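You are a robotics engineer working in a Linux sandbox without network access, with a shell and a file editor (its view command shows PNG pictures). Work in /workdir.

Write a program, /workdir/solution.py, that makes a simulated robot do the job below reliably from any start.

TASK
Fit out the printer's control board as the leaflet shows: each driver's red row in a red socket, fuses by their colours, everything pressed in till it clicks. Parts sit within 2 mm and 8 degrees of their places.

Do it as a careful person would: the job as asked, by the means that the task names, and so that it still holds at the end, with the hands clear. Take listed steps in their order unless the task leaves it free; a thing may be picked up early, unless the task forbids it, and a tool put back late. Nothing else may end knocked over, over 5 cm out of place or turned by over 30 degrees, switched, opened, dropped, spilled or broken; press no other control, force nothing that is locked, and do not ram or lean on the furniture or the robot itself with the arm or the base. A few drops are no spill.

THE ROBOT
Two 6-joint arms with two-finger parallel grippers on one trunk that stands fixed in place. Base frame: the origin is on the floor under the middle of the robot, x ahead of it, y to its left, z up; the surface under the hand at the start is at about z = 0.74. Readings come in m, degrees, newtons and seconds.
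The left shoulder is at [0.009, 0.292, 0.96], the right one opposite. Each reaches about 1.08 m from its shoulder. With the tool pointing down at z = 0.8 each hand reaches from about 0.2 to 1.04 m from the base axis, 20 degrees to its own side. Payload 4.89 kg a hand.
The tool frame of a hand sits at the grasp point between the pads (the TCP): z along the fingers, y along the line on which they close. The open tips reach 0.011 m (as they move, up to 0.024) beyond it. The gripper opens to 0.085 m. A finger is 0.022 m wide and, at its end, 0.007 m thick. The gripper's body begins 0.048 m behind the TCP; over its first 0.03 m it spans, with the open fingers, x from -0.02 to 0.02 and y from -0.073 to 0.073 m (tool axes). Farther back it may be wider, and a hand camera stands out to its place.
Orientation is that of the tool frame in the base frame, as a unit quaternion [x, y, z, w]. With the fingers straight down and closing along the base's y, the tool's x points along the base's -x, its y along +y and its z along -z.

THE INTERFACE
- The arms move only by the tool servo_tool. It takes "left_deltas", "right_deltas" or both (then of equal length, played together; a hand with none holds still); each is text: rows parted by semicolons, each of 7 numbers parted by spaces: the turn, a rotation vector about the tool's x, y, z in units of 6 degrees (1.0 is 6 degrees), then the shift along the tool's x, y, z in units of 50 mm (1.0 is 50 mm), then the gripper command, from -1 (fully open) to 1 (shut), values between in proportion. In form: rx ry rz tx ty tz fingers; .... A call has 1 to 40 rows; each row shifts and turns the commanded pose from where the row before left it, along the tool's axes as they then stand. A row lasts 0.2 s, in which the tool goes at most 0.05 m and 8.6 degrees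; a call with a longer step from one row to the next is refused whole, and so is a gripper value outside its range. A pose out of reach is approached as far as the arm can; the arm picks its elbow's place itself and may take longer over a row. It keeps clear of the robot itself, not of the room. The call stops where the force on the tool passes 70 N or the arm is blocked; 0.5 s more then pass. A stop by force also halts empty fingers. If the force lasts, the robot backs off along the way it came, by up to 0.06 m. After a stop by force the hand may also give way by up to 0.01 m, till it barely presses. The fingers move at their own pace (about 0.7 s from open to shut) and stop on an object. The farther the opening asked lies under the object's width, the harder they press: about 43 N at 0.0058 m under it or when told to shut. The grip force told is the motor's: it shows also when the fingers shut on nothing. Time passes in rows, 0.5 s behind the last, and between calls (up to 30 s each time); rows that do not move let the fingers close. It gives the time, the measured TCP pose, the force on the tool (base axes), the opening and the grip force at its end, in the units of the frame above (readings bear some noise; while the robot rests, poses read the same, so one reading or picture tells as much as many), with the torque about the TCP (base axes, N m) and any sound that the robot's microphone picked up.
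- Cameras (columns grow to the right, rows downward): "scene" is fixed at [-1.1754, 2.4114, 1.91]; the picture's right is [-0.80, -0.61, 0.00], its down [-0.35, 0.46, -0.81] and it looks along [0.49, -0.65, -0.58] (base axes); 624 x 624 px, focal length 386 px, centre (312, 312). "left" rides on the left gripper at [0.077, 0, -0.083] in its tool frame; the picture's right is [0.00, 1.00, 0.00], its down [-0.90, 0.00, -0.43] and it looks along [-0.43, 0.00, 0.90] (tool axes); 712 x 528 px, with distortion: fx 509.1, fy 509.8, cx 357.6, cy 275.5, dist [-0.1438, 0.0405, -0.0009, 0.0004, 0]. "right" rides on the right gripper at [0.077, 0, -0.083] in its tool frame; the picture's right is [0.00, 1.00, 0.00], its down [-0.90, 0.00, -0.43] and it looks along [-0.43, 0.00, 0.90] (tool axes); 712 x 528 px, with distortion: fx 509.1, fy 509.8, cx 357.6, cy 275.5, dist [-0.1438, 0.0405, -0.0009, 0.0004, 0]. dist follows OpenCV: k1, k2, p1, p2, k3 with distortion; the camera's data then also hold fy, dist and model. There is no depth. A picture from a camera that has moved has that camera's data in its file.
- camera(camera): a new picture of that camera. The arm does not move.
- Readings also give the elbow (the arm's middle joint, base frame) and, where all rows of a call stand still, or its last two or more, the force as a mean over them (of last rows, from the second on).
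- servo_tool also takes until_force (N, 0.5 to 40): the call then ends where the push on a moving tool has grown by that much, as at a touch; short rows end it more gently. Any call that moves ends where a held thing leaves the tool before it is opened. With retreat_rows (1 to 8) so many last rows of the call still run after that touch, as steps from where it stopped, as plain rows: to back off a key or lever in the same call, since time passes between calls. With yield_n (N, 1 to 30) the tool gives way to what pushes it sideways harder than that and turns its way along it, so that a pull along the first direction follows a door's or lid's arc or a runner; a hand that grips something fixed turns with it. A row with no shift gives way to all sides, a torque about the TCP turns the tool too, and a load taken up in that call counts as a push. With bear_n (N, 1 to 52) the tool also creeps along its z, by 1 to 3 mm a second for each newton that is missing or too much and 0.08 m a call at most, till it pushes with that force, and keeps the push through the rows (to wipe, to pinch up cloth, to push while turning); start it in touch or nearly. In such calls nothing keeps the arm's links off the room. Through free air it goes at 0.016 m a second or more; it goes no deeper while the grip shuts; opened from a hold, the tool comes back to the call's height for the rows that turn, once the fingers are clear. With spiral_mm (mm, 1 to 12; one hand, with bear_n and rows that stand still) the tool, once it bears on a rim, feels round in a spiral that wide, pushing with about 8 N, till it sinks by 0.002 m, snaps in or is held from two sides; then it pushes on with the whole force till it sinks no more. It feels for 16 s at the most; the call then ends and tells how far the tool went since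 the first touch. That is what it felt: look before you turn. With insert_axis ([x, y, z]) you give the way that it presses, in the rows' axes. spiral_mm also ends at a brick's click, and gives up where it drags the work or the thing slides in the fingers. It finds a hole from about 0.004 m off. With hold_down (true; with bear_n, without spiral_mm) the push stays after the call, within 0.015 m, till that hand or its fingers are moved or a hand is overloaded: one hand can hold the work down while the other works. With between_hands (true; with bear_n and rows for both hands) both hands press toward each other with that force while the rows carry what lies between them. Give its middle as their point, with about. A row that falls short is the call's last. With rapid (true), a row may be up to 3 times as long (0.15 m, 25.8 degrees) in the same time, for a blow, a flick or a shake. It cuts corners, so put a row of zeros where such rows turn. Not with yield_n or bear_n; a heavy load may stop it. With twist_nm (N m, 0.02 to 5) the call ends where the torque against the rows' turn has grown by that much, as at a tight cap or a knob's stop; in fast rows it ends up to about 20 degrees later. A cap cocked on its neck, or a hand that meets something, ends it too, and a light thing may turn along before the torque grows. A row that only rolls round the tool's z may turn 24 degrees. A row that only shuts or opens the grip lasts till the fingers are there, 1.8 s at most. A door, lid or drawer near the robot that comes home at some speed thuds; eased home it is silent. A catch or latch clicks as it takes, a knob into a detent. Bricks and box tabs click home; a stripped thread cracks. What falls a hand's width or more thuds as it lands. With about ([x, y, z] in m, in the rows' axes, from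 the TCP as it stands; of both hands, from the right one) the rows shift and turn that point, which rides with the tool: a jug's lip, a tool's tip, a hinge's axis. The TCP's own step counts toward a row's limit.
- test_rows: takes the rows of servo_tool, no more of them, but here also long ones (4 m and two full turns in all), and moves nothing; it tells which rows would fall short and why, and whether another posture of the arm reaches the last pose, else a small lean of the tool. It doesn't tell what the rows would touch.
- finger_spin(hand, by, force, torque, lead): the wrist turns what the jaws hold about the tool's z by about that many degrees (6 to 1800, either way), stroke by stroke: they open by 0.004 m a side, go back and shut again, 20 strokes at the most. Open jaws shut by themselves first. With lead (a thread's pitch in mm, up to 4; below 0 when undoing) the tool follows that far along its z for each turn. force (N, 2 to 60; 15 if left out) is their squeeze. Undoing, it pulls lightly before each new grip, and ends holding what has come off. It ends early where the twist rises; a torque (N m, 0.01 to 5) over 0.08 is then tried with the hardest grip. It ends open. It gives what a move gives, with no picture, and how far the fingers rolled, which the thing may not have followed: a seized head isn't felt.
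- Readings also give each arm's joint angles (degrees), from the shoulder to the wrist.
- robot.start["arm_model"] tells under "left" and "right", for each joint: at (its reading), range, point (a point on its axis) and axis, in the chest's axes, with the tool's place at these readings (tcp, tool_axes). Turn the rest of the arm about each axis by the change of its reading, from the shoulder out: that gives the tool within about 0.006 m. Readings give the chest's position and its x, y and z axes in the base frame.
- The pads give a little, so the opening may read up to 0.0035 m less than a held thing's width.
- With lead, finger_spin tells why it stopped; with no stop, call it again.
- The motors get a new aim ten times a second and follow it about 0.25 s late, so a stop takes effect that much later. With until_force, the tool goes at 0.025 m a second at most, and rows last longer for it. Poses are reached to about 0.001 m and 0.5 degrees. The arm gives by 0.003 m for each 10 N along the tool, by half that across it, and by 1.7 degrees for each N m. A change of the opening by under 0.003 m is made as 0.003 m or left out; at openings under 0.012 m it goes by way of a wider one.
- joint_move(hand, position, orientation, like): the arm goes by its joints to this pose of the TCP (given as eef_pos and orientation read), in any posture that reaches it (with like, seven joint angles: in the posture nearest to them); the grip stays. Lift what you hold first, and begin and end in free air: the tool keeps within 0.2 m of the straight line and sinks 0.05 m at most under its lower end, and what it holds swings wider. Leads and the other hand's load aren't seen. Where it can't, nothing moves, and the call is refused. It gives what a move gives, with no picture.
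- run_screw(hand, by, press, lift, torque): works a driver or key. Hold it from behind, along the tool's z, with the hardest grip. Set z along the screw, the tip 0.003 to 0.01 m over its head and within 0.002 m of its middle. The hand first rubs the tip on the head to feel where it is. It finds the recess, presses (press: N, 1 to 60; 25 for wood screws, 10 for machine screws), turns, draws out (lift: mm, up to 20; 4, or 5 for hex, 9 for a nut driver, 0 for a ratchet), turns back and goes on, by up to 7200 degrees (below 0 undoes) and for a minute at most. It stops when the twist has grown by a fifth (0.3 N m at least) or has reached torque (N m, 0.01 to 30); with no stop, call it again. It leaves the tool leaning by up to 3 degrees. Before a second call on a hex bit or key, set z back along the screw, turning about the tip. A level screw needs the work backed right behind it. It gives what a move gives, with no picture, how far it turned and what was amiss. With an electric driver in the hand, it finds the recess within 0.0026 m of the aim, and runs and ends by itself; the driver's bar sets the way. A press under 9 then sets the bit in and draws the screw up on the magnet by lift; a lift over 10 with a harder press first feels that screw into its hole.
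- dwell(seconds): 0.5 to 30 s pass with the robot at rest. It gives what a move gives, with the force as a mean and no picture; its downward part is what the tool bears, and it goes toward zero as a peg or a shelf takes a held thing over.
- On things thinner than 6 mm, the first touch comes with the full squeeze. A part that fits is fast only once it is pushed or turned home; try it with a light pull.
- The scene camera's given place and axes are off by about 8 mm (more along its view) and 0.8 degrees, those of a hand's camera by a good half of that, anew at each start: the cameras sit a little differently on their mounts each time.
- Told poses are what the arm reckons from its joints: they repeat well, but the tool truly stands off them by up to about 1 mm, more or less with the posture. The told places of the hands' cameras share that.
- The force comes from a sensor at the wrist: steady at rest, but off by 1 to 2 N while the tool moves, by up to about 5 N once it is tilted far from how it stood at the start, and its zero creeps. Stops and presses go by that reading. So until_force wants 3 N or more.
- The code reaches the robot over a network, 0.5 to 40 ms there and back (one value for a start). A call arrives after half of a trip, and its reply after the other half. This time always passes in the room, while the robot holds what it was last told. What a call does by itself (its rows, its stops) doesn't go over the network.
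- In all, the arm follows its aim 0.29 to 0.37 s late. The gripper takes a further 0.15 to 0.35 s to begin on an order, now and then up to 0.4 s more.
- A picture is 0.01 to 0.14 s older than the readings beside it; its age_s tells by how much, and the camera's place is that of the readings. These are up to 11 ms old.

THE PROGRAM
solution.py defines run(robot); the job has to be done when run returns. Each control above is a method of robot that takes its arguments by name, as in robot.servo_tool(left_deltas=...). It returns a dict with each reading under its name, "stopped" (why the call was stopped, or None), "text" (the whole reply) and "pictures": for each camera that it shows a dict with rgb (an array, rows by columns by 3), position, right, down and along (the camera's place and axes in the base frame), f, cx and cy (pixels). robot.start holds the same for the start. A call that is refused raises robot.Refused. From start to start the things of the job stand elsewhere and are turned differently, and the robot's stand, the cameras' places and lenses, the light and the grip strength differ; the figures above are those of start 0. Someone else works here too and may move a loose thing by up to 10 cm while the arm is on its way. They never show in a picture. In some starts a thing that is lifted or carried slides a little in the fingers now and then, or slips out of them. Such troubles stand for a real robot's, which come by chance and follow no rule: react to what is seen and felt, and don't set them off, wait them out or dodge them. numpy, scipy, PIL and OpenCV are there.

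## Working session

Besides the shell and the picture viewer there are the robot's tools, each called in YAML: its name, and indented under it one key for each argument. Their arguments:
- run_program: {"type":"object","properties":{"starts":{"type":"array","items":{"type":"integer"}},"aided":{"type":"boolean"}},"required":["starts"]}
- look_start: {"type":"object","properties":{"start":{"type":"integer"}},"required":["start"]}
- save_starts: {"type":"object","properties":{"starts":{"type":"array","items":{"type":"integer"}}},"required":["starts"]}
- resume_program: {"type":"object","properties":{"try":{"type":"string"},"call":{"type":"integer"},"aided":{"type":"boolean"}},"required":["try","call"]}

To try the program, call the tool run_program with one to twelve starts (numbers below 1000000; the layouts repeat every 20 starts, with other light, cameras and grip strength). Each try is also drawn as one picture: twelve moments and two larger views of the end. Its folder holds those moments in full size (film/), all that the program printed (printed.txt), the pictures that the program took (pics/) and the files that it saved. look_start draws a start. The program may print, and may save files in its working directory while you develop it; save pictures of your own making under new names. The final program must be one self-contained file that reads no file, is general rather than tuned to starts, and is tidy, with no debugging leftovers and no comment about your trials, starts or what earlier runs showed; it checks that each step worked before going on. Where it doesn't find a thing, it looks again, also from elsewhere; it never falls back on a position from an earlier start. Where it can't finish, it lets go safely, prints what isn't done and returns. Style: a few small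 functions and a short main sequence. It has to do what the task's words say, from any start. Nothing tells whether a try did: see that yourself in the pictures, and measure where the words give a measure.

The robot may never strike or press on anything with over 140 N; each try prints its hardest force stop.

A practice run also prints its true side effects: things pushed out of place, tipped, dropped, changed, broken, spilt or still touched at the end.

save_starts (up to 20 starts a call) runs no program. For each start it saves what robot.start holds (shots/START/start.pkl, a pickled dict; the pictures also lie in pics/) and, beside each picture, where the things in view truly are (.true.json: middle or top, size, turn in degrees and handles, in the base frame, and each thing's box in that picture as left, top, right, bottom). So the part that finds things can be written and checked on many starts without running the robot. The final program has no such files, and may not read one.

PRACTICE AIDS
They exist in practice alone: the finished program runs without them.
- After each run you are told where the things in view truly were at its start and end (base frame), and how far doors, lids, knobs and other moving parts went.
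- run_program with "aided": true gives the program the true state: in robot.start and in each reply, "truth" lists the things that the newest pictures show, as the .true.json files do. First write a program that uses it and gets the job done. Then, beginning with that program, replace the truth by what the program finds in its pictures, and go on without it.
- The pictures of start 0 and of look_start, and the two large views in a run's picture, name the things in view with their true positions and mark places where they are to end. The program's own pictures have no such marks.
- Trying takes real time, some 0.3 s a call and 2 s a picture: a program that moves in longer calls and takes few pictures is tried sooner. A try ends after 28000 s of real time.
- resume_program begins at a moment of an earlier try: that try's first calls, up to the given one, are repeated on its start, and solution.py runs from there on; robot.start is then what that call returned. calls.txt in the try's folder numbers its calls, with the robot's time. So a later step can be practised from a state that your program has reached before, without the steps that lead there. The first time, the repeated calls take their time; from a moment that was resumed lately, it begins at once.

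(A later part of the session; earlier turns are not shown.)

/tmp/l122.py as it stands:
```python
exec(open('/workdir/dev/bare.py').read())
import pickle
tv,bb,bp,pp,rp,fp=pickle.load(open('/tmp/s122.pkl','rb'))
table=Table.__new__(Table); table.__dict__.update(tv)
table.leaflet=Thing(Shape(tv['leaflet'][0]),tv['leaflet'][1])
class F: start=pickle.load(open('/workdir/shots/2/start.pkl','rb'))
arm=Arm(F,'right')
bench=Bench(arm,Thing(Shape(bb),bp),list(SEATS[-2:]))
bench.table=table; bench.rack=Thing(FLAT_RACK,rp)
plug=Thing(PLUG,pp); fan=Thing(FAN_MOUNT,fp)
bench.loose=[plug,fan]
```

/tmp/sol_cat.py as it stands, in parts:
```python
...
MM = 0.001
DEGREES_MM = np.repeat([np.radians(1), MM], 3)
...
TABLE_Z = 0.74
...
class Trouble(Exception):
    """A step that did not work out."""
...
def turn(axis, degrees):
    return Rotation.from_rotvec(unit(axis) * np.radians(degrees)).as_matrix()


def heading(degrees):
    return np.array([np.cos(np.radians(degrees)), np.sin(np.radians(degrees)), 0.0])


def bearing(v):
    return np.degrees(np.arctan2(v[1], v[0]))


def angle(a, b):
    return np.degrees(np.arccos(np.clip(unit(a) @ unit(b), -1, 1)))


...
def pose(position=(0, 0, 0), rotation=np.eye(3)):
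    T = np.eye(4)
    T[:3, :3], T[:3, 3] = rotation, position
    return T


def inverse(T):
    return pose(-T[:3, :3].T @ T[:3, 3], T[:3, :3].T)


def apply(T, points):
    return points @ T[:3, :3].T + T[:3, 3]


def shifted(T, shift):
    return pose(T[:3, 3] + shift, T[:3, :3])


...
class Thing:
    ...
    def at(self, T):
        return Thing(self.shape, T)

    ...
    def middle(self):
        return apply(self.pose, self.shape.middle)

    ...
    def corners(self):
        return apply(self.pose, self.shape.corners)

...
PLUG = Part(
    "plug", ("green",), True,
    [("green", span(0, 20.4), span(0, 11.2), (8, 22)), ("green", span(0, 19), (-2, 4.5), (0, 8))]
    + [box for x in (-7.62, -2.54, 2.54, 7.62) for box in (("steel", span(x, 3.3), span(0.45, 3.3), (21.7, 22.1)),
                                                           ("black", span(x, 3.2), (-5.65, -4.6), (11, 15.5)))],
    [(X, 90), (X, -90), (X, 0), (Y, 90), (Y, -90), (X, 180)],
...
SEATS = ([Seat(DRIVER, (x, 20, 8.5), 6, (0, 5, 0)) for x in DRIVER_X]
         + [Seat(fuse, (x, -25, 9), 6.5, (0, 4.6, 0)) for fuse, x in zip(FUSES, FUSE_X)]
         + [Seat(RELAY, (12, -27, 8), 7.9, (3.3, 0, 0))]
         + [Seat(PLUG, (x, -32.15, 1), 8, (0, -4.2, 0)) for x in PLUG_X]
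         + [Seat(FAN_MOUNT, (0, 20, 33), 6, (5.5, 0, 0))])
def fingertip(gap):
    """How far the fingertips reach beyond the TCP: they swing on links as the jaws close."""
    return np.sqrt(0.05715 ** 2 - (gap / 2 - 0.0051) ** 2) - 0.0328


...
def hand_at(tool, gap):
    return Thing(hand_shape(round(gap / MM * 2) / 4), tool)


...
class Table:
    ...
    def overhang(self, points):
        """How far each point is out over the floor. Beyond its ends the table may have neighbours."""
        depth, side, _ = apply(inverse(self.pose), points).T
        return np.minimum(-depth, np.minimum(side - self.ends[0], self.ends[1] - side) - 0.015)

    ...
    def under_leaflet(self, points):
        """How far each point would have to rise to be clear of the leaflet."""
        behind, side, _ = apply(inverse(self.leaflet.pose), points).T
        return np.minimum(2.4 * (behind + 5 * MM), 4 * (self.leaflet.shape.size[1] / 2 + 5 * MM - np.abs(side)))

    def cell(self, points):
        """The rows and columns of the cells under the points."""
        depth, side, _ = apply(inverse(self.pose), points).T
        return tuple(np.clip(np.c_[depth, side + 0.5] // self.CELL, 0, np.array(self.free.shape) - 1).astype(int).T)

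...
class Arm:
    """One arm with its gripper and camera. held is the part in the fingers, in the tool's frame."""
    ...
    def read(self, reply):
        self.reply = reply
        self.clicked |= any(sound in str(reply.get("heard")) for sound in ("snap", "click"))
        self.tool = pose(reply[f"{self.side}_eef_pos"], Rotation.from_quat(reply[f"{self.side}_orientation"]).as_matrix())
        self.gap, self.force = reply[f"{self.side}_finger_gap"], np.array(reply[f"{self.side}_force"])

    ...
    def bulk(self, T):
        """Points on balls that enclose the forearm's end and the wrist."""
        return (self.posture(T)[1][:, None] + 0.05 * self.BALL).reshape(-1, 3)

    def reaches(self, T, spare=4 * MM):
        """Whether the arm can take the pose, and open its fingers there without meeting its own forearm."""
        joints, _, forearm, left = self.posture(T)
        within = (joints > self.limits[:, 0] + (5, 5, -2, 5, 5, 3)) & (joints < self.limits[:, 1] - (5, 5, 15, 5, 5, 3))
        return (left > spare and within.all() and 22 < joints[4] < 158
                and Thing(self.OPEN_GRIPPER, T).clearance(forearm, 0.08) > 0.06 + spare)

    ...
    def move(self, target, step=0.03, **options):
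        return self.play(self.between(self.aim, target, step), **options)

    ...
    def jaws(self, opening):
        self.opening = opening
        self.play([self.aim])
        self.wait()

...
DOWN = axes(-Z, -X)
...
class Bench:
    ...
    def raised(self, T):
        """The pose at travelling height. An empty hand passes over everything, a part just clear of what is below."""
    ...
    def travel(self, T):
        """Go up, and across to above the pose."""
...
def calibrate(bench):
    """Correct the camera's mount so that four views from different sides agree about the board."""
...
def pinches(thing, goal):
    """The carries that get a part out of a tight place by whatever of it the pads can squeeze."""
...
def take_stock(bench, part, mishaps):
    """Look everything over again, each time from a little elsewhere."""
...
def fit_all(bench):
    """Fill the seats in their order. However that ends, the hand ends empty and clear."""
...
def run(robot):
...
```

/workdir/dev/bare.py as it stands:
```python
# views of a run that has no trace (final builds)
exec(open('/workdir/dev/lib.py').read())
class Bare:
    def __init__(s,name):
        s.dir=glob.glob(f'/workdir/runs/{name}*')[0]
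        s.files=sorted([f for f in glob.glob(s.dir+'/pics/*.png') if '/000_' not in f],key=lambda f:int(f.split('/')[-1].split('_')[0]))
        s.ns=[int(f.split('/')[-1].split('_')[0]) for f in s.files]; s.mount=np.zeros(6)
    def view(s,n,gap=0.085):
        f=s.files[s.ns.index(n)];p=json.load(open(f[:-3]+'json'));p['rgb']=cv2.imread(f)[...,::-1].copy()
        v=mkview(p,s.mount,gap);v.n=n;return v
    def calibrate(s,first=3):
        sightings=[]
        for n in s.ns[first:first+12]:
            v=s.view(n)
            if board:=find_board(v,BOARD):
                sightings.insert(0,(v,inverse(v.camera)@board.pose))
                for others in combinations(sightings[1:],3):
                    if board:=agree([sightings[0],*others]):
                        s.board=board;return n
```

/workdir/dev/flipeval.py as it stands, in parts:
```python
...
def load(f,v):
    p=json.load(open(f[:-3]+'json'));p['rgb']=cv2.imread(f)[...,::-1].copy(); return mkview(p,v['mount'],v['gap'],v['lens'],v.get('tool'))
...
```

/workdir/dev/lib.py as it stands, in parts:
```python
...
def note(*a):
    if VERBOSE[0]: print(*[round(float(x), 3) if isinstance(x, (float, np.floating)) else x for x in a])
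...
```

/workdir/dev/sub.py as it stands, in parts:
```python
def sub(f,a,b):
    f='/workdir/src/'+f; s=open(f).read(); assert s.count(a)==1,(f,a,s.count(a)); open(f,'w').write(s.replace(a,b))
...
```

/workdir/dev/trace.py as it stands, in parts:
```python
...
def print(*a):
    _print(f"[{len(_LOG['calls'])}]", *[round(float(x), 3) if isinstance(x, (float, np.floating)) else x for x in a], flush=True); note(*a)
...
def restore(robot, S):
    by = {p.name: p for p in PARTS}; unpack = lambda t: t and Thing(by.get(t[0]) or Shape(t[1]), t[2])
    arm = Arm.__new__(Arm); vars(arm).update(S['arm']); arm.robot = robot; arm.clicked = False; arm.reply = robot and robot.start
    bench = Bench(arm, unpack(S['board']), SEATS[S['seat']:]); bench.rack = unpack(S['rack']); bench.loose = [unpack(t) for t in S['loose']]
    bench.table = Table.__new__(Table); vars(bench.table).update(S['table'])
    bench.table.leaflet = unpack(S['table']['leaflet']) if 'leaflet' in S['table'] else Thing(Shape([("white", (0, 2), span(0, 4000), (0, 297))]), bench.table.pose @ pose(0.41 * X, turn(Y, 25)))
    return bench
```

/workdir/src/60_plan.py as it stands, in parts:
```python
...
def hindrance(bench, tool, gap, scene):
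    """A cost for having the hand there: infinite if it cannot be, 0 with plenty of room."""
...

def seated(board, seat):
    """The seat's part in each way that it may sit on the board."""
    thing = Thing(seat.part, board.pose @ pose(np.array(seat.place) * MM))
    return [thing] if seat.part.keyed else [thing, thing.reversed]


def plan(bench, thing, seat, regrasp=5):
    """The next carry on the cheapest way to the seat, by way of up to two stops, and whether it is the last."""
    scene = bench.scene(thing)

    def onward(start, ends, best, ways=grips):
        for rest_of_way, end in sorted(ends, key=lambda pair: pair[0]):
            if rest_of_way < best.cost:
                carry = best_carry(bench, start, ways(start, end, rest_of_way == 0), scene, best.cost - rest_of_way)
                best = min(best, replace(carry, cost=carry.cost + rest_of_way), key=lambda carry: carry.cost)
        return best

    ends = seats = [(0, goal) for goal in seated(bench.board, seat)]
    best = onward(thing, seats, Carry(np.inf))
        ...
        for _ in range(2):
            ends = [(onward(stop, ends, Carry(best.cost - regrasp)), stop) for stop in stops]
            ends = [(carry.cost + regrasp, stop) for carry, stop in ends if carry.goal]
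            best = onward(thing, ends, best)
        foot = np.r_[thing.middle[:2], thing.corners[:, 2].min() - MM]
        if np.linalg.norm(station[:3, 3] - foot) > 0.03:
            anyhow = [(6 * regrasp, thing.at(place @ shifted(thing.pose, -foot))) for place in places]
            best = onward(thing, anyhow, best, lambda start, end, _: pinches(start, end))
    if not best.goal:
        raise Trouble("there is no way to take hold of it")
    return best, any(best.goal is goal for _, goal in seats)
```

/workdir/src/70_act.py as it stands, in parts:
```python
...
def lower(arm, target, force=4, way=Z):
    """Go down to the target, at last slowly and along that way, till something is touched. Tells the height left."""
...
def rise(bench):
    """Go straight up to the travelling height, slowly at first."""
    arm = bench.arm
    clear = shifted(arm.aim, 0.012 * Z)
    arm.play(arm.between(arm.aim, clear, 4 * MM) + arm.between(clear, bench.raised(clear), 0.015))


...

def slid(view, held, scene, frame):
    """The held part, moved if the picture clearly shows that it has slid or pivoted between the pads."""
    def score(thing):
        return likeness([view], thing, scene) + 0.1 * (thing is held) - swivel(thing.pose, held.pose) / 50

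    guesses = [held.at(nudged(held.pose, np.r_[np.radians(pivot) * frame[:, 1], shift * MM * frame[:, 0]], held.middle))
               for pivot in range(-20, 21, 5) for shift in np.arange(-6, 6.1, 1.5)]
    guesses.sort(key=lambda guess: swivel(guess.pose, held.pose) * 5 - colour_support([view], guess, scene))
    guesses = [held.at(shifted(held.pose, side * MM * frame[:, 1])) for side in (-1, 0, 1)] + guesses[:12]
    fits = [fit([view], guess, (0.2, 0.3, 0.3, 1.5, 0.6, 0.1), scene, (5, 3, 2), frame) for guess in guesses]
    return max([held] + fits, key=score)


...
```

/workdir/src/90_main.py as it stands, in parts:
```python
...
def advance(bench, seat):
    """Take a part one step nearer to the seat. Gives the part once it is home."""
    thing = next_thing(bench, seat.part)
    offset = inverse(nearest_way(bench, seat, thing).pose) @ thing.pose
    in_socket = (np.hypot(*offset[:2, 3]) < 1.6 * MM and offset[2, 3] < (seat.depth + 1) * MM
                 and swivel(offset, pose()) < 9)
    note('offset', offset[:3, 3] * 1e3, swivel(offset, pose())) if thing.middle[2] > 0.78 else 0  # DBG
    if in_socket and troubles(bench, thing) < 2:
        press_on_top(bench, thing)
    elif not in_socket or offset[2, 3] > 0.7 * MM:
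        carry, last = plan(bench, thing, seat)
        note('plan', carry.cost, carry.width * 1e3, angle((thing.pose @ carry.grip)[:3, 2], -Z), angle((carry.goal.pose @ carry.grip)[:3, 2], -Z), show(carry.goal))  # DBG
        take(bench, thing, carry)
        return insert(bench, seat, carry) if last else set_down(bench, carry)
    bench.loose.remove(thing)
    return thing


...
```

```bash
cd /workdir && cat > /tmp/a.py <<'E'
exec(open('/tmp/l122.py').read())
np.set_printoptions(precision=1,suppress=True)
out=[]
for carry in pinches(plug,plug):
    tool=plug.pose@carry.grip
    hand=hand_at(tool,carry.opening)
    if not(arm.reaches(tool) and arm.reaches(bench.raised(tool),0)): continue
    pts=np.r_[hand.points,arm.bulk(tool)]
    if pts[:,2].min()-TABLE_Z<0.7*MM: continue
    u=table.under_leaflet(pts); k=u.argmax()
    out.append((u[k]*1e3,carry.cost,angle(tool[:3,2],-Z),bearing(tool[:3,1]),carry.width*1e3,apply(inverse(table.leaflet.pose),pts[k])*1e3,apply(inverse(tool),pts[k])*1e3))
out.sort(key=lambda o:o[0])
for o in out[:14]: print(*[np.round(x,1) for x in o])
E
time python3 /tmp/a.py; grep -n "715\|71[0-9] " runs/049_start122/calls.txt | cut -c1-260 | head -20
```

```text
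16.6 13.7 60.0 -120.0 27.7 [  1.9 214.6  28.4] [11.  18.  23.4]
16.7 11.7 60.0 -120.0 27.7 [  2.  215.4  28.6] [11.  17.2 23. ]
21.2 11.5 60.0 -120.0 29.1 [  3.8 212.8  27.9] [11.  18.  22.9]
23.8 13.5 60.0 -120.0 29.1 [  5.  214.1  28.2] [11.  16.2 23.3]
27.4 10.6 60.0 -120.0 29.1 [  6.4 211.4  27.4] [11.  18.  22.9]
27.5 13.0 40.0 90.0 23.6 [ 20.1 213.1  35.9] [-11.  -21.   23.7]
27.5 13.0 40.0 -90.0 23.6 [ 20.1 213.1  35.9] [11.  21.  23.7]
27.9 12.6 40.0 90.0 24.6 [ 22.8 213.   34.6] [-11.  -21.5  23.7]
27.9 12.6 40.0 -90.0 24.6 [ 22.8 213.   34.6] [11.  21.5 23.7]
28.7 9.6 40.0 105.0 22.0 [  9.  212.8  15.8] [ 11.  -20.2  18.8]
28.9 10.7 40.0 105.0 21.0 [  8.6 212.8  16. ] [ 11.  -19.8  21.4]
29.4 12.6 60.0 -120.0 29.1 [  7.6 212.7  27.8] [11.  16.3 23.3]
29.4 11.7 40.0 90.0 24.6 [  7.3 210.6  41.8] [-11.  -24.4   3.7]
29.4 11.7 40.0 -90.0 24.6 [  7.3 210.6  41.8] [11.  24.4  3.7]
710:710 1525.2 s servo_tool
711:711 1526.7 s servo_tool
712:712 1527.7 s dwell
713:713 1529.0 s servo_tool
714:714 1530.7 s servo_tool
715:715 1536.2 s servo_tool
716:716 1538.5 s servo_tool
717:717 1542.9 s servo_tool
718:718 1543.9 s dwell
719:719 1544.0 s camera
real	0m2.809s
user	0m2.901s
sys	0m0.047s
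```

View /workdir/v/122b.png

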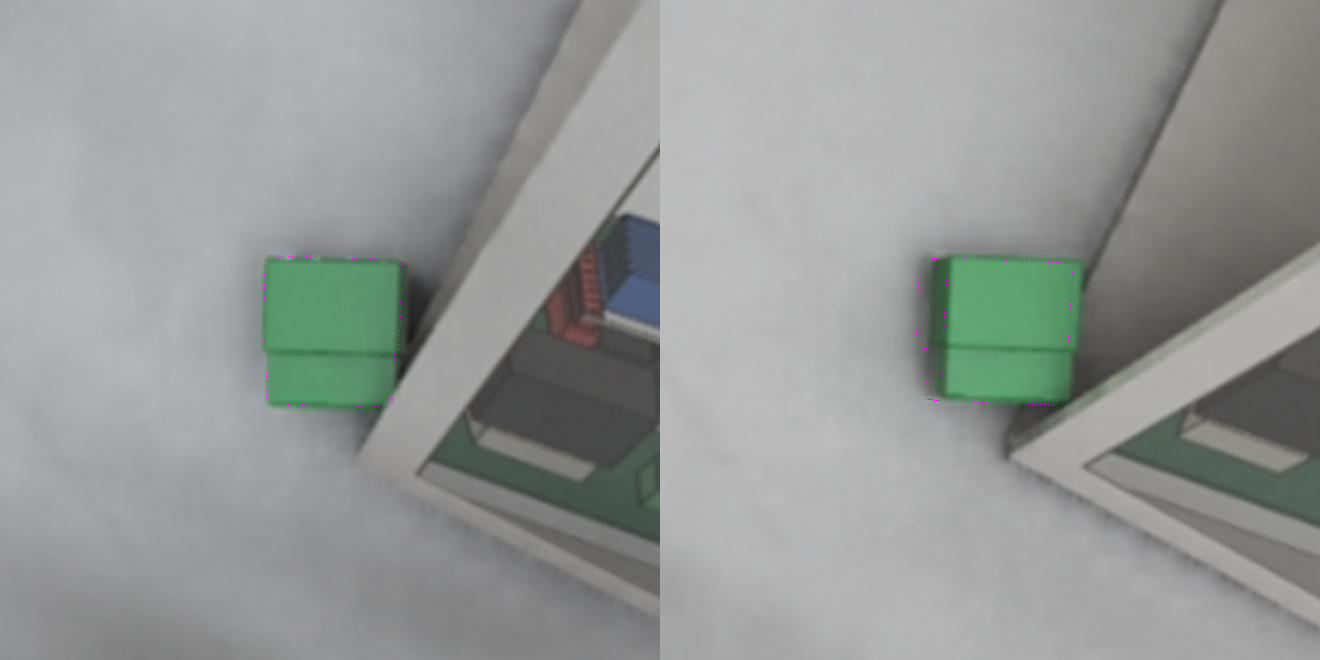

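```bash
cd /workdir && cat dev/mk.sh; ls dev; cat dev/trace.py 2>/dev/null | head -90
```

```text
#!/bin/bash
# mk.sh [experiment.py] | mk.sh -r RUN CALL 'seat indices (python expr, optional)'
cd /workdir
if [ "$1" = "-r" ]; then
python3 - "$2" "$3" "${4:-None}" > /tmp/exp.py <<'P'
import sys,pickle,glob,base64,zlib
S=pickle.load(open(glob.glob(f'/workdir/runs/{sys.argv[1]}*')[0]+'/trace.pkl','rb'))['states'][int(sys.argv[2])]
print(f'''def run(robot):
    import base64, zlib
    S = pickle.loads(zlib.decompress(base64.b64decode({base64.b64encode(zlib.compress(pickle.dumps(S)))!r})))
    bench = restore(robot, S); bench.seats = [SEATS[k] for k in {sys.argv[3]} or range(S["seat"], 12)]
    fit_all(bench)''')
P
set -- /tmp/exp.py
fi
cat src/[0-9]*.py $EXTRA $1 dev/trace.py > solution.py
python3 -c "import ast;ast.parse(open('solution.py').read())"
afterbear.py
aligneval.py
askew.py
ba.py
ba2.py
bare.py
base.py
bias.py
bias2.py
c1.py
c2.py
c3.py
c4.py
c5.py
c6.py
c7.py
cal18.pkl
calcache.py
calcachea.pkl
calcacheb.pkl
caleval.py
caleval2.py
calfingers.py
calls.py
calmore.py
caltest.py
digest.py
dims.py
drops.py
e1.py
e2.py
e3.py
e4.py
e5.py
e6.py
e7.py
e8.py
evalins.py
exp_stick.py
fake.py
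falls.py
final.sh
flip.pkl
flip.py
flipdata.py
flipeval.py
flipshow.py
fliptest.py
grasps.py
gripstats.py
inhand.py
ins.py
labels.py
lastpics.py
leaftest.py
lib.py
look1.py
m1.py
mk.sh
mkscenes.py
mkx.sh
moved.py
movetest.py
onboard.pkl
onboard.py
pairs.py
pathtest.py
plantest.py
plugcase.py
presses.py
recal.py
recog.py
replan.py
scenes.pkl
scenes.py
scenes2.pkl
selfeval.py
slides.py
slides2.py
slips.py
spoteval.py
strayeval.py
strays.pkl
straytest.py
sub.py
surveytest.py
tighttest.py
touches.py
trace.py
truth.py
verify.py
view.py
walltest.py
x1.py


# ---------------------------------------------------------------- development only
import pickle, time, traceback
np.set_printoptions(precision=2, suppress=True, linewidth=170)
_LOG = dict(calls=[], views=[], notes=[])
_print = print
def print(*a):
    _print(f"[{len(_LOG['calls'])}]", *[round(float(x), 3) if isinstance(x, (float, np.floating)) else x for x in a], flush=True); note(*a)
def note(*a):
    with open('notes.txt', 'a') as f: _print(f"[{len(_LOG['calls'])}]", *[round(float(x), 3) if isinstance(x, (float, np.floating)) else x for x in a], file=f)
def show(th): return f"{getattr(th.shape,'name','thing')} {th.middle*1e3} tilt {angle(th.pose[:3,2],Z):.1f} xz {th.pose[2,0]:.2f} yz {th.pose[2,1]:.2f} yaw {bearing(th.pose[:3,2 if abs(th.pose[2,2])<.7 else 0]):.1f} low {th.corners[:,2].min()*1e3-740:.1f}"
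def keep(tag, *things, **more):
    _LOG['notes'].append((len(_LOG['calls']), tag, [(getattr(t.shape, 'name', None), t.shape.boxes, t.pose) for t in things if t], more))
class _Robot:
    def __init__(self, robot): self._r = robot; self.start = robot.start; self.Refused = robot.Refused
    def __getattr__(self, name):
        def call(**k):
            r = getattr(self._r, name)(**k)
            _LOG['calls'].append((name, k, {a: b for a, b in r.items() if a != 'pictures'}))
            return r
        return call
_view = View.__init__
def _init(self, picture, tool, lens, mount, gap):
    _view(self, picture, tool, lens, mount, gap); self.n = len(_LOG['calls'])
    _LOG['views'].append(dict(n=self.n, mount=mount, lens=lens, gap=gap, tool=tool))
View.__init__ = _init
_run = run
def run(robot):
    t = time.process_time()
    try: _run(_Robot(robot))
    finally:
        _LOG['start'] = {a: b for a, b in robot.start.items() if a != 'pictures'}
        pickle.dump(_LOG, open('trace.pkl', 'wb')); print('cpu', time.process_time() - t)
def checkpoint(bench, seat):
    import copy
    pack = lambda t: t and (getattr(t.shape, 'name', None), t.shape.boxes, t.pose)
    _LOG.setdefault('states', {})[len(_LOG['calls'])] = copy.deepcopy(dict(seat=SEATS.index(seat), board=pack(bench.board), rack=pack(bench.rack), loose=[pack(t) for t in bench.loose],
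        table={k: pack(v) if k == 'leaflet' else v for k, v in vars(bench.table).items() if k != 'cells'}, arm={k: v for k, v in vars(bench.arm).items() if k not in ('robot', 'reply')}))
    note('== checkpoint', seat.part.name)
def restore(robot, S):
    by = {p.name: p for p in PARTS}; unpack = lambda t: t and Thing(by.get(t[0]) or Shape(t[1]), t[2])
    arm = Arm.__new__(Arm); vars(arm).update(S['arm']); arm.robot = robot; arm.clicked = False; arm.reply = robot and robot.start
    bench = Bench(arm, unpack(S['board']), SEATS[S['seat']:]); bench.rack = unpack(S['rack']); bench.loose = [unpack(t) for t in S['loose']]
    bench.table = Table.__new__(Table); vars(bench.table).update(S['table'])
    bench.table.leaflet = unpack(S['table']['leaflet']) if 'leaflet' in S['table'] else Thing(Shape([("white", (0, 2), span(0, 4000), (0, 297))]), bench.table.pose @ pose(0.41 * X, turn(Y, 25)))
    return bench
```

```bash
cd /workdir && cat dev/sub.py dev/mkx.sh && python3 - <<'E'
exec(open('dev/sub.py').read())
sub('src/60_plan.py','''def seated(board, seat):''','''def fingertips_on(bench, point, leans, scene):
    """The best pose of the shut hand with its lowest edge on the point."""
    tools = [pose(point, turn(Z, yaw) @ turn(Y, -lean) @ DOWN) @ pose((edge * (lean > 25), 0, -fingertip(0)))
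             for lean in leans for yaw in range(0, 360, 15) for edge in (-0.011,)]
    cost, tool = min(((angle(tool[:3, 2], -Z) + hindrance(bench, shifted(tool, 2 * MM * Z), 0, scene), tool)
                      for tool in tools), key=lambda option: option[0])
    return tool


def seated(board, seat):''')
E
python3 - <<'E'
exec(open('/workdir/dev/lib.py').read())
R=turn(Y,-30)@DOWN
print(R)
E
cp bak/src_048/60_plan.py src/60_plan.py
```

```text
def sub(f,a,b):
    f='/workdir/src/'+f; s=open(f).read(); assert s.count(a)==1,(f,a,s.count(a)); open(f,'w').write(s.replace(a,b))
def swap(f,start,end,new):
    """replace from the line starting with `start` up to (not including) `end`"""
    f='/workdir/src/'+f; s=open(f).read(); assert s.count(start)==1,(f,start,s.count(start)); a=s.index(start); b=s.index(end,a+1) if end else len(s)
    open(f,'w').write(s[:a]+new+s[b:])
#!/bin/bash
# mkx.sh RUN CHECKPOINT_CALL body.py : resume program with bench restored from a checkpoint; body defines go(robot, bench)
cd /workdir
python3 - "$1" "$2" "$3" > /tmp/exp.py <<'P'
import sys,pickle,glob,base64,zlib
S=pickle.load(open(glob.glob(f'/workdir/runs/{sys.argv[1]}*')[0]+'/trace.pkl','rb'))['states'][int(sys.argv[2])]
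print(open(sys.argv[3]).read())
print(f'''def run(robot):
    import base64, zlib
    S = pickle.loads(zlib.decompress(base64.b64decode({base64.b64encode(zlib.compress(pickle.dumps(S)))!r})))
    go(robot, restore(robot, S))''')
P
cat src/[0-9]*.py /tmp/exp.py dev/trace.py > solution.py
python3 -c "import ast;ast.parse(open('solution.py').read())"
[[-0.87  0.    0.5 ]
 [ 0.    1.    0.  ]
 [-0.5   0.   -0.87]]Traceback (most recent call last):
  File "<stdin>", line 2, in <module>
  File "<string>", line 2, in sub
FileNotFoundError: [Errno 2] No such file or directory: '/workdir/src/src/60_plan.py'
```

save_starts:
  starts: [122]

```text
shots/122: start.pkl, pics/000_scene.true.json, pics/000_right.true.json, pics/000_left.true.json
```

```bash
cd /workdir && cat runs/04[2-9]_*/printed.txt | sed 's/^\[[0-9]*\] //' | grep -v '^cpu' | sed 's/^[a-z ]*: //' | cut -c1-70 | sort | uniq -c | sort -rn | head -30; grep -l "no way" runs/*/printed.txt; ls -d runs/04[2-9]_* | wc -l
```

```text
     82 it is not in the fingers
     59 All parts have clicked into their seats.
     15 there is no way to take hold of it
     14 it is not to be seen
      6 the fingers met something above it
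      4 something is in the way on the table
      3 the way was blocked: stopped in row 1 (left hand): the force on the to
      2 it does not come free
      2 it does not click
      2 [('control unit', [0.844, -0.185, 0.786]), ('stepper driver', [0.703, 
      1 time_s: 327.6
      1 the way was blocked: stopped in row 20 (right hand): the force on the 
      1 the way was blocked: stopped in row 1 (left hand): the arm was blocked
      1 stopped in row 20 (right hand): the force on the tool passed its limit
      1 right_wrist_torque: [-0.06, 0.01, -0.01]
      1 right_orientation: [-0.539, 0.842, 0.0, 0.002]
      1 right_joint angles: [0.0, 38.9, 0.0, 93.3, 132.4, 89.8, -65.2]
      1 right_force: [-0.1, 0.6, 1.1]
      1 right_finger_gap: 0.0135
      1 right_finger_force: 0.1
      1 right_elbow: [0.327, -0.4128, 1.2911]
      1 right_eef_pos: [0.7174, -0.2852, 0.7853]
      1 right joints allow a turn about the tool's z of: [240.0, -110.0]
      1 left_wrist_torque: [0.06, 0.02, -0.01]
      1 left_orientation: [-0.216, 0.976, -0.001, 0.001]
      1 left_joint angles: [-42.5, -8.6, 0.0, 101.2, 92.7, 89.9, -17.6]
      1 left_force: [0.2, -0.3, 0.4]
      1 left_finger_gap: 0.0853
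      1 left_finger_force: 0.1
      1 left_elbow: [0.0178, 0.372, 1.3802]
runs/016_start0/printed.txt
runs/024_start13/printed.txt
runs/031_start26/printed.txt
runs/043_start74/printed.txt
runs/049_start122/printed.txt
63
```

```bash
cd /workdir && python3 - <<'E'
exec(open('dev/sub.py').read())
sub('60_plan.py','''def seated(board, seat):''','''def plan_drag(bench, thing):
    """The shut hand's pose with its fingertips on top of the part, and the shift that gives the part most room."""
    table, scene = bench.table, bench.scene(thing)

    def room(shift):
        moved = thing.at(shifted(thing.pose, shift))
        limits = -table.under_leaflet(moved.points), -table.overhang(moved.points), table.free[table.cell(moved.points)]
        return min(moved.room(scene, 0.03), np.min(limits)) - 0.1 * np.linalg.norm(moved.middle - bench.arm.base)

    shift = max((0.04 * heading(yaw) for yaw in range(0, 360, 15)),
                key=lambda shift: sum(room(share * shift) for share in (0.1, 0.25, 0.5, 1)))
    top = np.r_[thing.middle[:2], thing.corners[:, 2].max()]
    tools = [pose(top, turn(Z, yaw) @ turn(Y, lean) @ DOWN) @ pose((0.011 * np.sign(lean), 0, -fingertip(0)))
             for lean in range(-60, 61, 10) for yaw in range(0, 360, 15)]
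    costs = [angle(tool[:3, 2], -Z) / 5 + sum(hindrance(bench, shifted(tool, end), 0, scene) for end in (0, shift))
             for tool in tools]
    if min(costs) == np.inf:
        raise Trouble("there is no way to get at it")
    return tools[np.argmin(costs)], shift


def seated(board, seat):''')
sub('60_plan.py','''    if not best.goal:
        raise Trouble("there is no way to take hold of it")
    return best, any(''','''    return best, any(''')
sub('60_plan.py','''by way of up to two stops, and whether it is the last."""''','''by way of up to two stops, and whether it is the last.

    The carry has no goal if there is no way to take hold of the part.
    """''')
sub('70_act.py','''def slid(view, held, scene, frame):''','''def drag(bench, thing):
    """Draw a part out of a corner with the shut fingers lightly on top of it."""
    arm, (tool, shift) = bench.arm, plan_drag(bench, thing)
    note("drag", shift * 1e3, angle(tool[:3, 2], -Z))  # DBG
    arm.jaws(0)
    bench.travel(tool)
    if lower(arm, shifted(tool, -6 * MM * Z)) < 0.01:
        arm.move(shifted(arm.aim, shift - MM * Z), 3 * MM, until_force=12)
        note("dragged", (arm.tool - tool)[:3, 3] * 1e3, arm.force, arm.reply["stopped"])  # DBG
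    rise(bench)


def slid(view, held, scene, frame):''')
sub('90_main.py','''        carry, last = plan(bench, thing, seat)
''','''        carry, last = plan(bench, thing, seat)
        if not carry.goal:
            drag(bench, thing)
            raise Trouble("there was no way to take hold of it where it lay")
''')
E
cat > /tmp/a.py <<'E'
exec(open('/tmp/l122.py').read())
t=time.time()
tool,shift=plan_drag(bench,plug)
print(time.time()-t, shift*1e3, angle(tool[:3,2],-Z), bearing(tool[:3,2]), tool[:3,:3], hand_at(tool,0).corners[:,2].min(), plug.corners[:,2].max())
moved=plug.at(shifted(plug.pose,shift)); bench.loose=[moved,fan]
c,last=plan(bench,moved,SEATS[-2]); print(c.cost,last)
B=Bare('049_start122'); print(B.calibrate(), B.mount); print([n for n in B.ns if 680<n<760])
E
python3 /tmp/a.py
```

```text
0.30843186378479004 [-40.   0.   0.] 29.999999999999993 0.0 [[-0.87  0.    0.5 ]
 [ 0.    1.    0.  ]
 [-0.5   0.   -0.87]] 0.7512587155628707 0.7512587155628707
16.099344400698513 False
29 [-0.   -0.01  0.01  0.   -0.   -0.  ]
[683, 686, 689, 692, 695, 712, 715, 724, 727, 733, 751, 754, 757]
```

```bash
cd /workdir && python3 - <<'E'
import json,glob
for f in glob.glob('shots/122/pics/*scene.true.json'):
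    for t in json.load(open(f)) if isinstance(json.load(open(f)),list) else json.load(open(f))['things']:
        if 'leaf' in t['name'] or 'plug' in t['name'] or 'unit' in t['name']: print(t)
E
cat dev/leaftest.py | head -30
```

```text
{'name': 'control unit', 'centre': [0.832, -0.26, 0.786], 'size': [0.2, 0.11, 0.093], 'yaw': -90.0, 'tilt': 0, 'foot_top_z': [0.74, 0.833], 'box': [389, 325, 430, 364]}
{'name': 'terminal plug', 'centre': [0.94, -0.361, 0.746], 'size': [0.02, 0.011, 0.022], 'yaw': -29.0, 'tilt': 90, 'foot_top_z': [0.74, 0.751]}
{'name': 'terminal plug', 'centre': [0.778, -0.613, 0.746], 'size': [0.02, 0.011, 0.022], 'yaw': -130.0, 'tilt': 90, 'foot_top_z': [0.74, 0.751], 'box': [425, 405, 434, 413]}
exec(open('/workdir/dev/lib.py').read())
import os
done={}; N=[]
def note(*a): N.append(a)
for d in sorted(glob.glob('runs/0[23]*'))[::-1]:
    if not os.path.exists(d+'/trace.pkl'): continue
    s=int(d.split('start')[1].split('_')[0])
    R=Run(os.path.basename(d)); sc=[n for n in R.log['notes'] if n[1]=='scene']
    if s in done or not sc or sc[0][0]>90 or d[5:8] in ('032','033','036','030') or s%2!=int(sys.argv[1]): continue
    tr={x['name']:x for c in R.calls[:sc[0][0]] for x in c[2].get('truth',[])}
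    if 'control board leaflet' not in tr: continue
    done[s]=1; n=sc[0][0]; x=tr['control board leaflet']; things=R.things('scene',n)
    try: views=[R.view(m) for m in [m for m in R.ns if m<=n][-6:]]
    except Exception as e: continue
    t=time.time(); T=Table(views,things[0]); t=time.time()-t; back=heading(x['yaw']+90); foot=np.r_[x['centre'][:2],TABLE_Z]-0.0965*back
    sco=N[-1][1]; scene=[things[0],T.leaflet]+[q for q in things if isinstance(q.shape,Part)]
    T.map_clutter(views,scene); rack=find_rack(views,T,scene)
    print(s,f'score {sco:.1f} err',((T.leaflet.pose[:3,3]-foot)@turn(Z,x['yaw']+90)*1e3)[:2].round(),round(bearing(T.leaflet.pose[:3,0])-x['yaw']-90,1),f'{t:.1f}s rack',rack and round(np.linalg.norm(rack.middle[:2]-tr['fuse rack']['centre'][:2])*1e3),N[-1][2][:2],flush=True)
```

```bash
cd /workdir && grep -l leaflet shots/*/pics/*.true.json | head -3; python3 - <<'E'
import json,glob
n=0
for f in sorted(glob.glob('shots/*/pics/*.true.json')):
    d=json.load(open(f)); d=d if isinstance(d,list) else d['things']
    for t in d:
        if 'leaf' in t['name'] and int(f.split('/')[1])%20 in (2,3): print(f,t)
E
python3 - <<'E'
import pickle,glob
for d in sorted(glob.glob('/workdir/runs/*start*2')):
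    s=int(d.split('start')[1].split('_')[0])
    if s%20!=2: continue
    try: L=pickle.load(open(d+'/trace.pkl','rb'))
    except Exception as e: continue
    tr=[x for c in L['calls'] for x in c[2].get('truth',[]) if 'leaf' in x['name']]
    if tr: print(d,tr[0])
E
```

```text
shots/5/pics/000_left.true.json
shots/5/pics/000_right.true.json
shots/5/pics/000_scene.true.json
/workdir/runs/019_start2 {'name': 'control board leaflet', 'centre': [1.098, -0.353, 0.873], 'size': [0.42, 0.193, 0.265], 'yaw': -87.0, 'tilt': 0, 'foot_top_z': [0.74, 1.005]}
/workdir/runs/020_start2 {'name': 'control board leaflet', 'centre': [1.098, -0.353, 0.873], 'size': [0.42, 0.193, 0.265], 'yaw': -87.0, 'tilt': 0, 'foot_top_z': [0.74, 1.005]}
/workdir/runs/028_start2 {'name': 'control board leaflet', 'centre': [1.098, -0.353, 0.873], 'size': [0.42, 0.193, 0.265], 'yaw': -87.0, 'tilt': 0, 'foot_top_z': [0.74, 1.005]}
/workdir/runs/039_start22 {'name': 'control board leaflet', 'centre': [1.098, -0.353, 0.873], 'size': [0.42, 0.193, 0.265], 'yaw': -87.0, 'tilt': 0, 'foot_top_z': [0.74, 1.005]}
/workdir/runs/042_start62 {'name': 'control board leaflet', 'centre': [1.098, -0.353, 0.873], 'size': [0.42, 0.193, 0.265], 'yaw': -87.0, 'tilt': 0, 'foot_top_z': [0.74, 1.005]}
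```

```bash
cd /workdir && cat > /tmp/a.py <<'E'
exec(open('/tmp/l122.py').read())
scene=bench.scene(plug)
for yaw in range(0,360,45):
    for d in (0.004,0.04):
        m=plug.at(shifted(plug.pose,d*heading(yaw)))
        print(yaw,d,np.array([m.room(scene,0.03),-table.under_leaflet(m.points).max(),-table.overhang(m.points).max(),table.free[table.cell(m.points)].min()])*1e3)
im=np.uint8(np.clip(table.free/0.1,0,1)*255); im=cv2.cvtColor(im,cv2.COLOR_GRAY2BGR)
for th,c in ((plug,(0,255,0)),(fan,(0,128,255)),(bench.board,(255,0,0)),(table.leaflet,(0,0,255))):
    r,cc=table.cell(th.points); im[r,cc]=c
cv2.imwrite('v/free122.png',cv2.resize(im[::-1,::-1],None,fx=2,fy=2,interpolation=cv2.INTER_NEAREST))
E
python3 /tmp/a.py
```

```text
0 0.004 [ 30.     0.5  397.34   0.  ]
0 0.04 [ 30.    -6.16 433.34  13.37]
45 0.004 [ 30.    12.02 396.15   0.  ]
45 0.04 [ 30.   109.02 421.45   9.3 ]
90 0.004 [ 30.    17.22 393.32   0.  ]
90 0.04 [ 30.   161.07 393.1   12.29]
135 0.004 [ 30.    13.07 390.49   0.  ]
135 0.04 [ 30.   119.49 364.88  16.68]
180 0.004 [ 30.     1.98 389.34   0.  ]
180 0.04 [ 30.    28.04 353.34  25.41]
225 0.004 [ 30.    -9.54 390.53   0.  ]
225 0.04 [ 30.   -13.02 365.23  27.39]
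270 0.004 [ 30.   -14.74 393.36   0.  ]
270 0.04 [ 30.   -73.3  393.58  26.74]
315 0.004 [ 30.   -10.58 396.18   0.  ]
315 0.04 [  30.   -105.94  421.79   24.65]
```

```bash
cd /workdir && python3 - <<'E'
exec(open('dev/sub.py').read())
sub('60_plan.py','''        limits = -table.under_leaflet(moved.points), -table.overhang(moved.points), table.free[table.cell(moved.points)]
        return min(moved.room(scene, 0.03), np.min(limits)) - 0.1 * np.linalg.norm(moved.middle - bench.arm.base)
''','''        beyond = np.maximum(table.under_leaflet(moved.points), table.overhang(moved.points)).max()
        return min(moved.room(scene, 0.03), -beyond) - 0.1 * np.linalg.norm(moved.middle - bench.arm.base)
''')
E
cat > /tmp/a.py <<'E'
exec(open('/tmp/l122.py').read())
import base64,zlib
tool,shift=plan_drag(bench,plug)
print(shift*1e3, angle(tool[:3,2],-Z), bearing(tool[:3,2]))
B=Bare('049_start122'); B.calibrate()
class F: start=pickle.load(open('/workdir/shots/122/start.pkl','rb'))
arm=Arm(F,'right'); arm.mount=B.mount; print(arm.mount/DEGREES_MM)
pack = lambda t: t and (getattr(t.shape, 'name', None), t.shape.boxes, t.pose)
S=dict(seat=10, board=pack(bench.board), rack=pack(bench.rack), loose=[pack(fan)],
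  table={k: pack(v) if k == 'leaflet' else v for k, v in vars(table).items() if k != 'cells'}, arm={k: v for k, v in vars(arm).items() if k not in ('robot', 'reply')})
open('/tmp/exp122.py','w').write(f'''def run(robot):
    import base64, zlib
    S = pickle.loads(zlib.decompress(base64.b64decode({base64.b64encode(zlib.compress(pickle.dumps(S)))!r})))
    print(robot.start["text"][:600]); print([(t['name'],t['centre']) for t in robot.start.get('truth',[]) if 'plug' in t['name']])
    bench = restore(robot, S); arm = bench.arm; arm.read(robot.start); arm.aim, arm.opening = arm.tool, arm.gap
    bench.seats = list(SEATS[10:])
    take_stock(bench, PLUG, 1)
    fit_all(bench)
''')
E
python3 /tmp/a.py && dev/mk.sh /tmp/exp122.py
```

```text
[-20.    34.64   0.  ] 39.99999999999999 -7.016709298534876e-15
[-0.02 -0.31  0.32  0.15 -0.92 -0.76]
```

resume_program:
  try: "049_start122"
  call: 715
  aided: true

```text
start 122: the program crashed; ended at 2699 s after 412 calls; force stops 0; side effects: none; picture: runs/051_start122/film.png
truly, at the start (base frame, m): control unit middle [0.832, -0.26, 0.786], turned -90.0 degrees; stepper driver middle [0.733, -0.242, 0.747], turned 122.0 degrees; stepper driver middle [0.67, -0.104, 0.747], turned 142.0 degrees; stepper driver middle [0.737, -0.165, 0.747], turned 76.0 degrees; stepper driver middle [0.707, -0.023, 0.751], turned -27.0 degrees; stepper driver middle [0.918, -0.125, 0.747], turned -161.0 degrees; red fuse middle [0.845, -0.526, 0.742], turned -109.0 degrees; blue fuse middle [0.694, -0.37, 0.742], turned -70.0 degrees; yellow fuse middle [0.759, -0.491, 0.742], turned 128.0 degrees; relay middle [0.934, -0.22, 0.748], turned 20.0 degrees; terminal plug middle [0.94, -0.361, 0.746], turned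 -29.0 degrees; terminal plug middle [0.778, -0.613, 0.746], turned -130.0 degrees; fan mount middle [0.67, -0.24, 0.747], turned -83.0 degrees; fuse rack middle [0.802, -0.42, 0.745], turned -90.0 degrees; red tape gun middle [0.816, 0.109, 0.769], turned 10.0 degrees
truly, at the end (base frame, m): control unit middle [0.832, -0.26, 0.786], turned -90.0 degrees; stepper driver middle [0.852, -0.26, 0.807], turned -90.0 degrees; stepper driver middle [0.852, -0.204, 0.807], turned -90.0 degrees; stepper driver middle [0.852, -0.288, 0.807], turned -90.0 degrees; stepper driver middle [0.852, -0.232, 0.807], turned -90.0 degrees; stepper driver middle [0.852, -0.316, 0.807], turned -90.0 degrees; blue fuse middle [0.807, -0.212, 0.805], turned -90.0 degrees; relay middle [0.805, -0.272, 0.81], turned -90.0 degrees; terminal plug middle [1.008, -0.136, 0.747], turned 118.0 degrees; fan mount middle [0.67, -0.24, 0.747], turned -83.0 degrees; red tape gun middle [0.816, 0.109, 0.769], turned 10.0 degrees; control board leaflet middle [1.098, -0.353, 0.873], turned -87.0 degrees; fuse rack middle [0.802, -0.42, 0.745], turned -90.0 degrees; shipping carton right wall middle [0.782, 0.315, 0.744], turned to 2.0 degrees (shut 90.0, open 0.0); shipping carton back top flap middle [0.868, 0.345, 0.751], turned to 0.0 degrees (shut 90.0, open 0.0); shipping carton left bottom flap middle [0.7, 0.525, 0.748], turned to 0.0 degrees (shut 90.0, open 0.0)
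truly, parts that move: shipping carton right bottom flap turns from 90 (shut) to 0 (open) degrees: -0 at the start, -0 to -0 on the way, -0 at the end; shipping carton right wall turns from 90 (shut) to 0 (open) degrees: 2 at the start, 2 to 2 on the way, 2 at the end; shipping carton back top flap turns from 90 (shut) to 0 (open) degrees: 0 at the start, 0 to 0 on the way, 0 at the end; shipping carton back bottom flap turns from 90 (shut) to 0 (open) degrees: 0 at the start, 0 to 0 on the way, 0 at the end; shipping carton right top flap turns from 90 (shut) to 0 (open) degrees: -0 at the start, -0 to -0 on the way, -0 at the end; shipping carton back wall turns from 90 (shut) to 0 (open) degrees: 178 at the start, 178 to 178 on the way, 178 at the end; shipping carton left bottom flap turns from 90 (shut) to 0 (open) degrees: 0 at the start, 0 to 0 on the way, 0 at the end
[0] time_s: 1536.2
left_eef_pos: [0.4683, 0.6105, 1.1206]
left_orientation: [-0.215, 0.977, -0.002, 0.001]
left_force: [-0.5, -0.2, 0.1]
left_wrist_torque: [0.04, -0.07, 0.03]
left_finger_gap: 0.0851
left_finger_force: 0.0
left_joint angles: [-42.5, -8.4, 0.0, 101.0, 92.6, 89.7, -17.7]
left_elbow: [0.019, 0.373, 1.3801]
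right_eef_pos: [0.9174, -0.1082, 0.8091]
right_orientation: [0.464, 0.855, 0.192, 0.126]
right_force: [-0.4, -1.5, -1.5]
right_wrist_torque: [0.21, -0.08, 0.11]
right_finger_gap: 0.0
right_finger_force: 45.4
right_joint angles: [9.3, 58.9, 0.0, 61.1, 145.5, 81.7, 68.2]
right_elbow:
[0] [('terminal plug', [1.008, -0.136, 0.747]), ('terminal plug', [0.8, -0.302, 0.805])]
[37] plug: it is not to be seen
[84] plug: there is no way to get at it
[133] plug: there is no way to get at it
[176] plug: there is no way to get at it
[223] plug: there is no way to get at it
[272] plug: there is no way to get at it
[315] plug: there is no way to get at it
[362] plug: there is no way to get at it
[411] plug: there is no way to get at it
[412] cpu 376.376
Traceback (most recent call last):
  File "solution.py", line 1817, in run
    try: _run(_Robot(robot))
         ~~~~^^^^^^^^^^^^^^^
  File "solution.py", line 1786, in run
    fit_all(bench)
    ~~~~~~~^^^^^^^
  File "solution.py", line 1763, in fit_all
    fit_part(bench, bench.seats[0])
    ~~~~~~~~^^^^^^^^^^^^^^^^^^^^^^^
  File "solution.py", line 1748, in fit_part
    raise Trouble(f"the {seat.part.name} could not be fitted")
<run_path>.Trouble: the plug could not be fitted
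```

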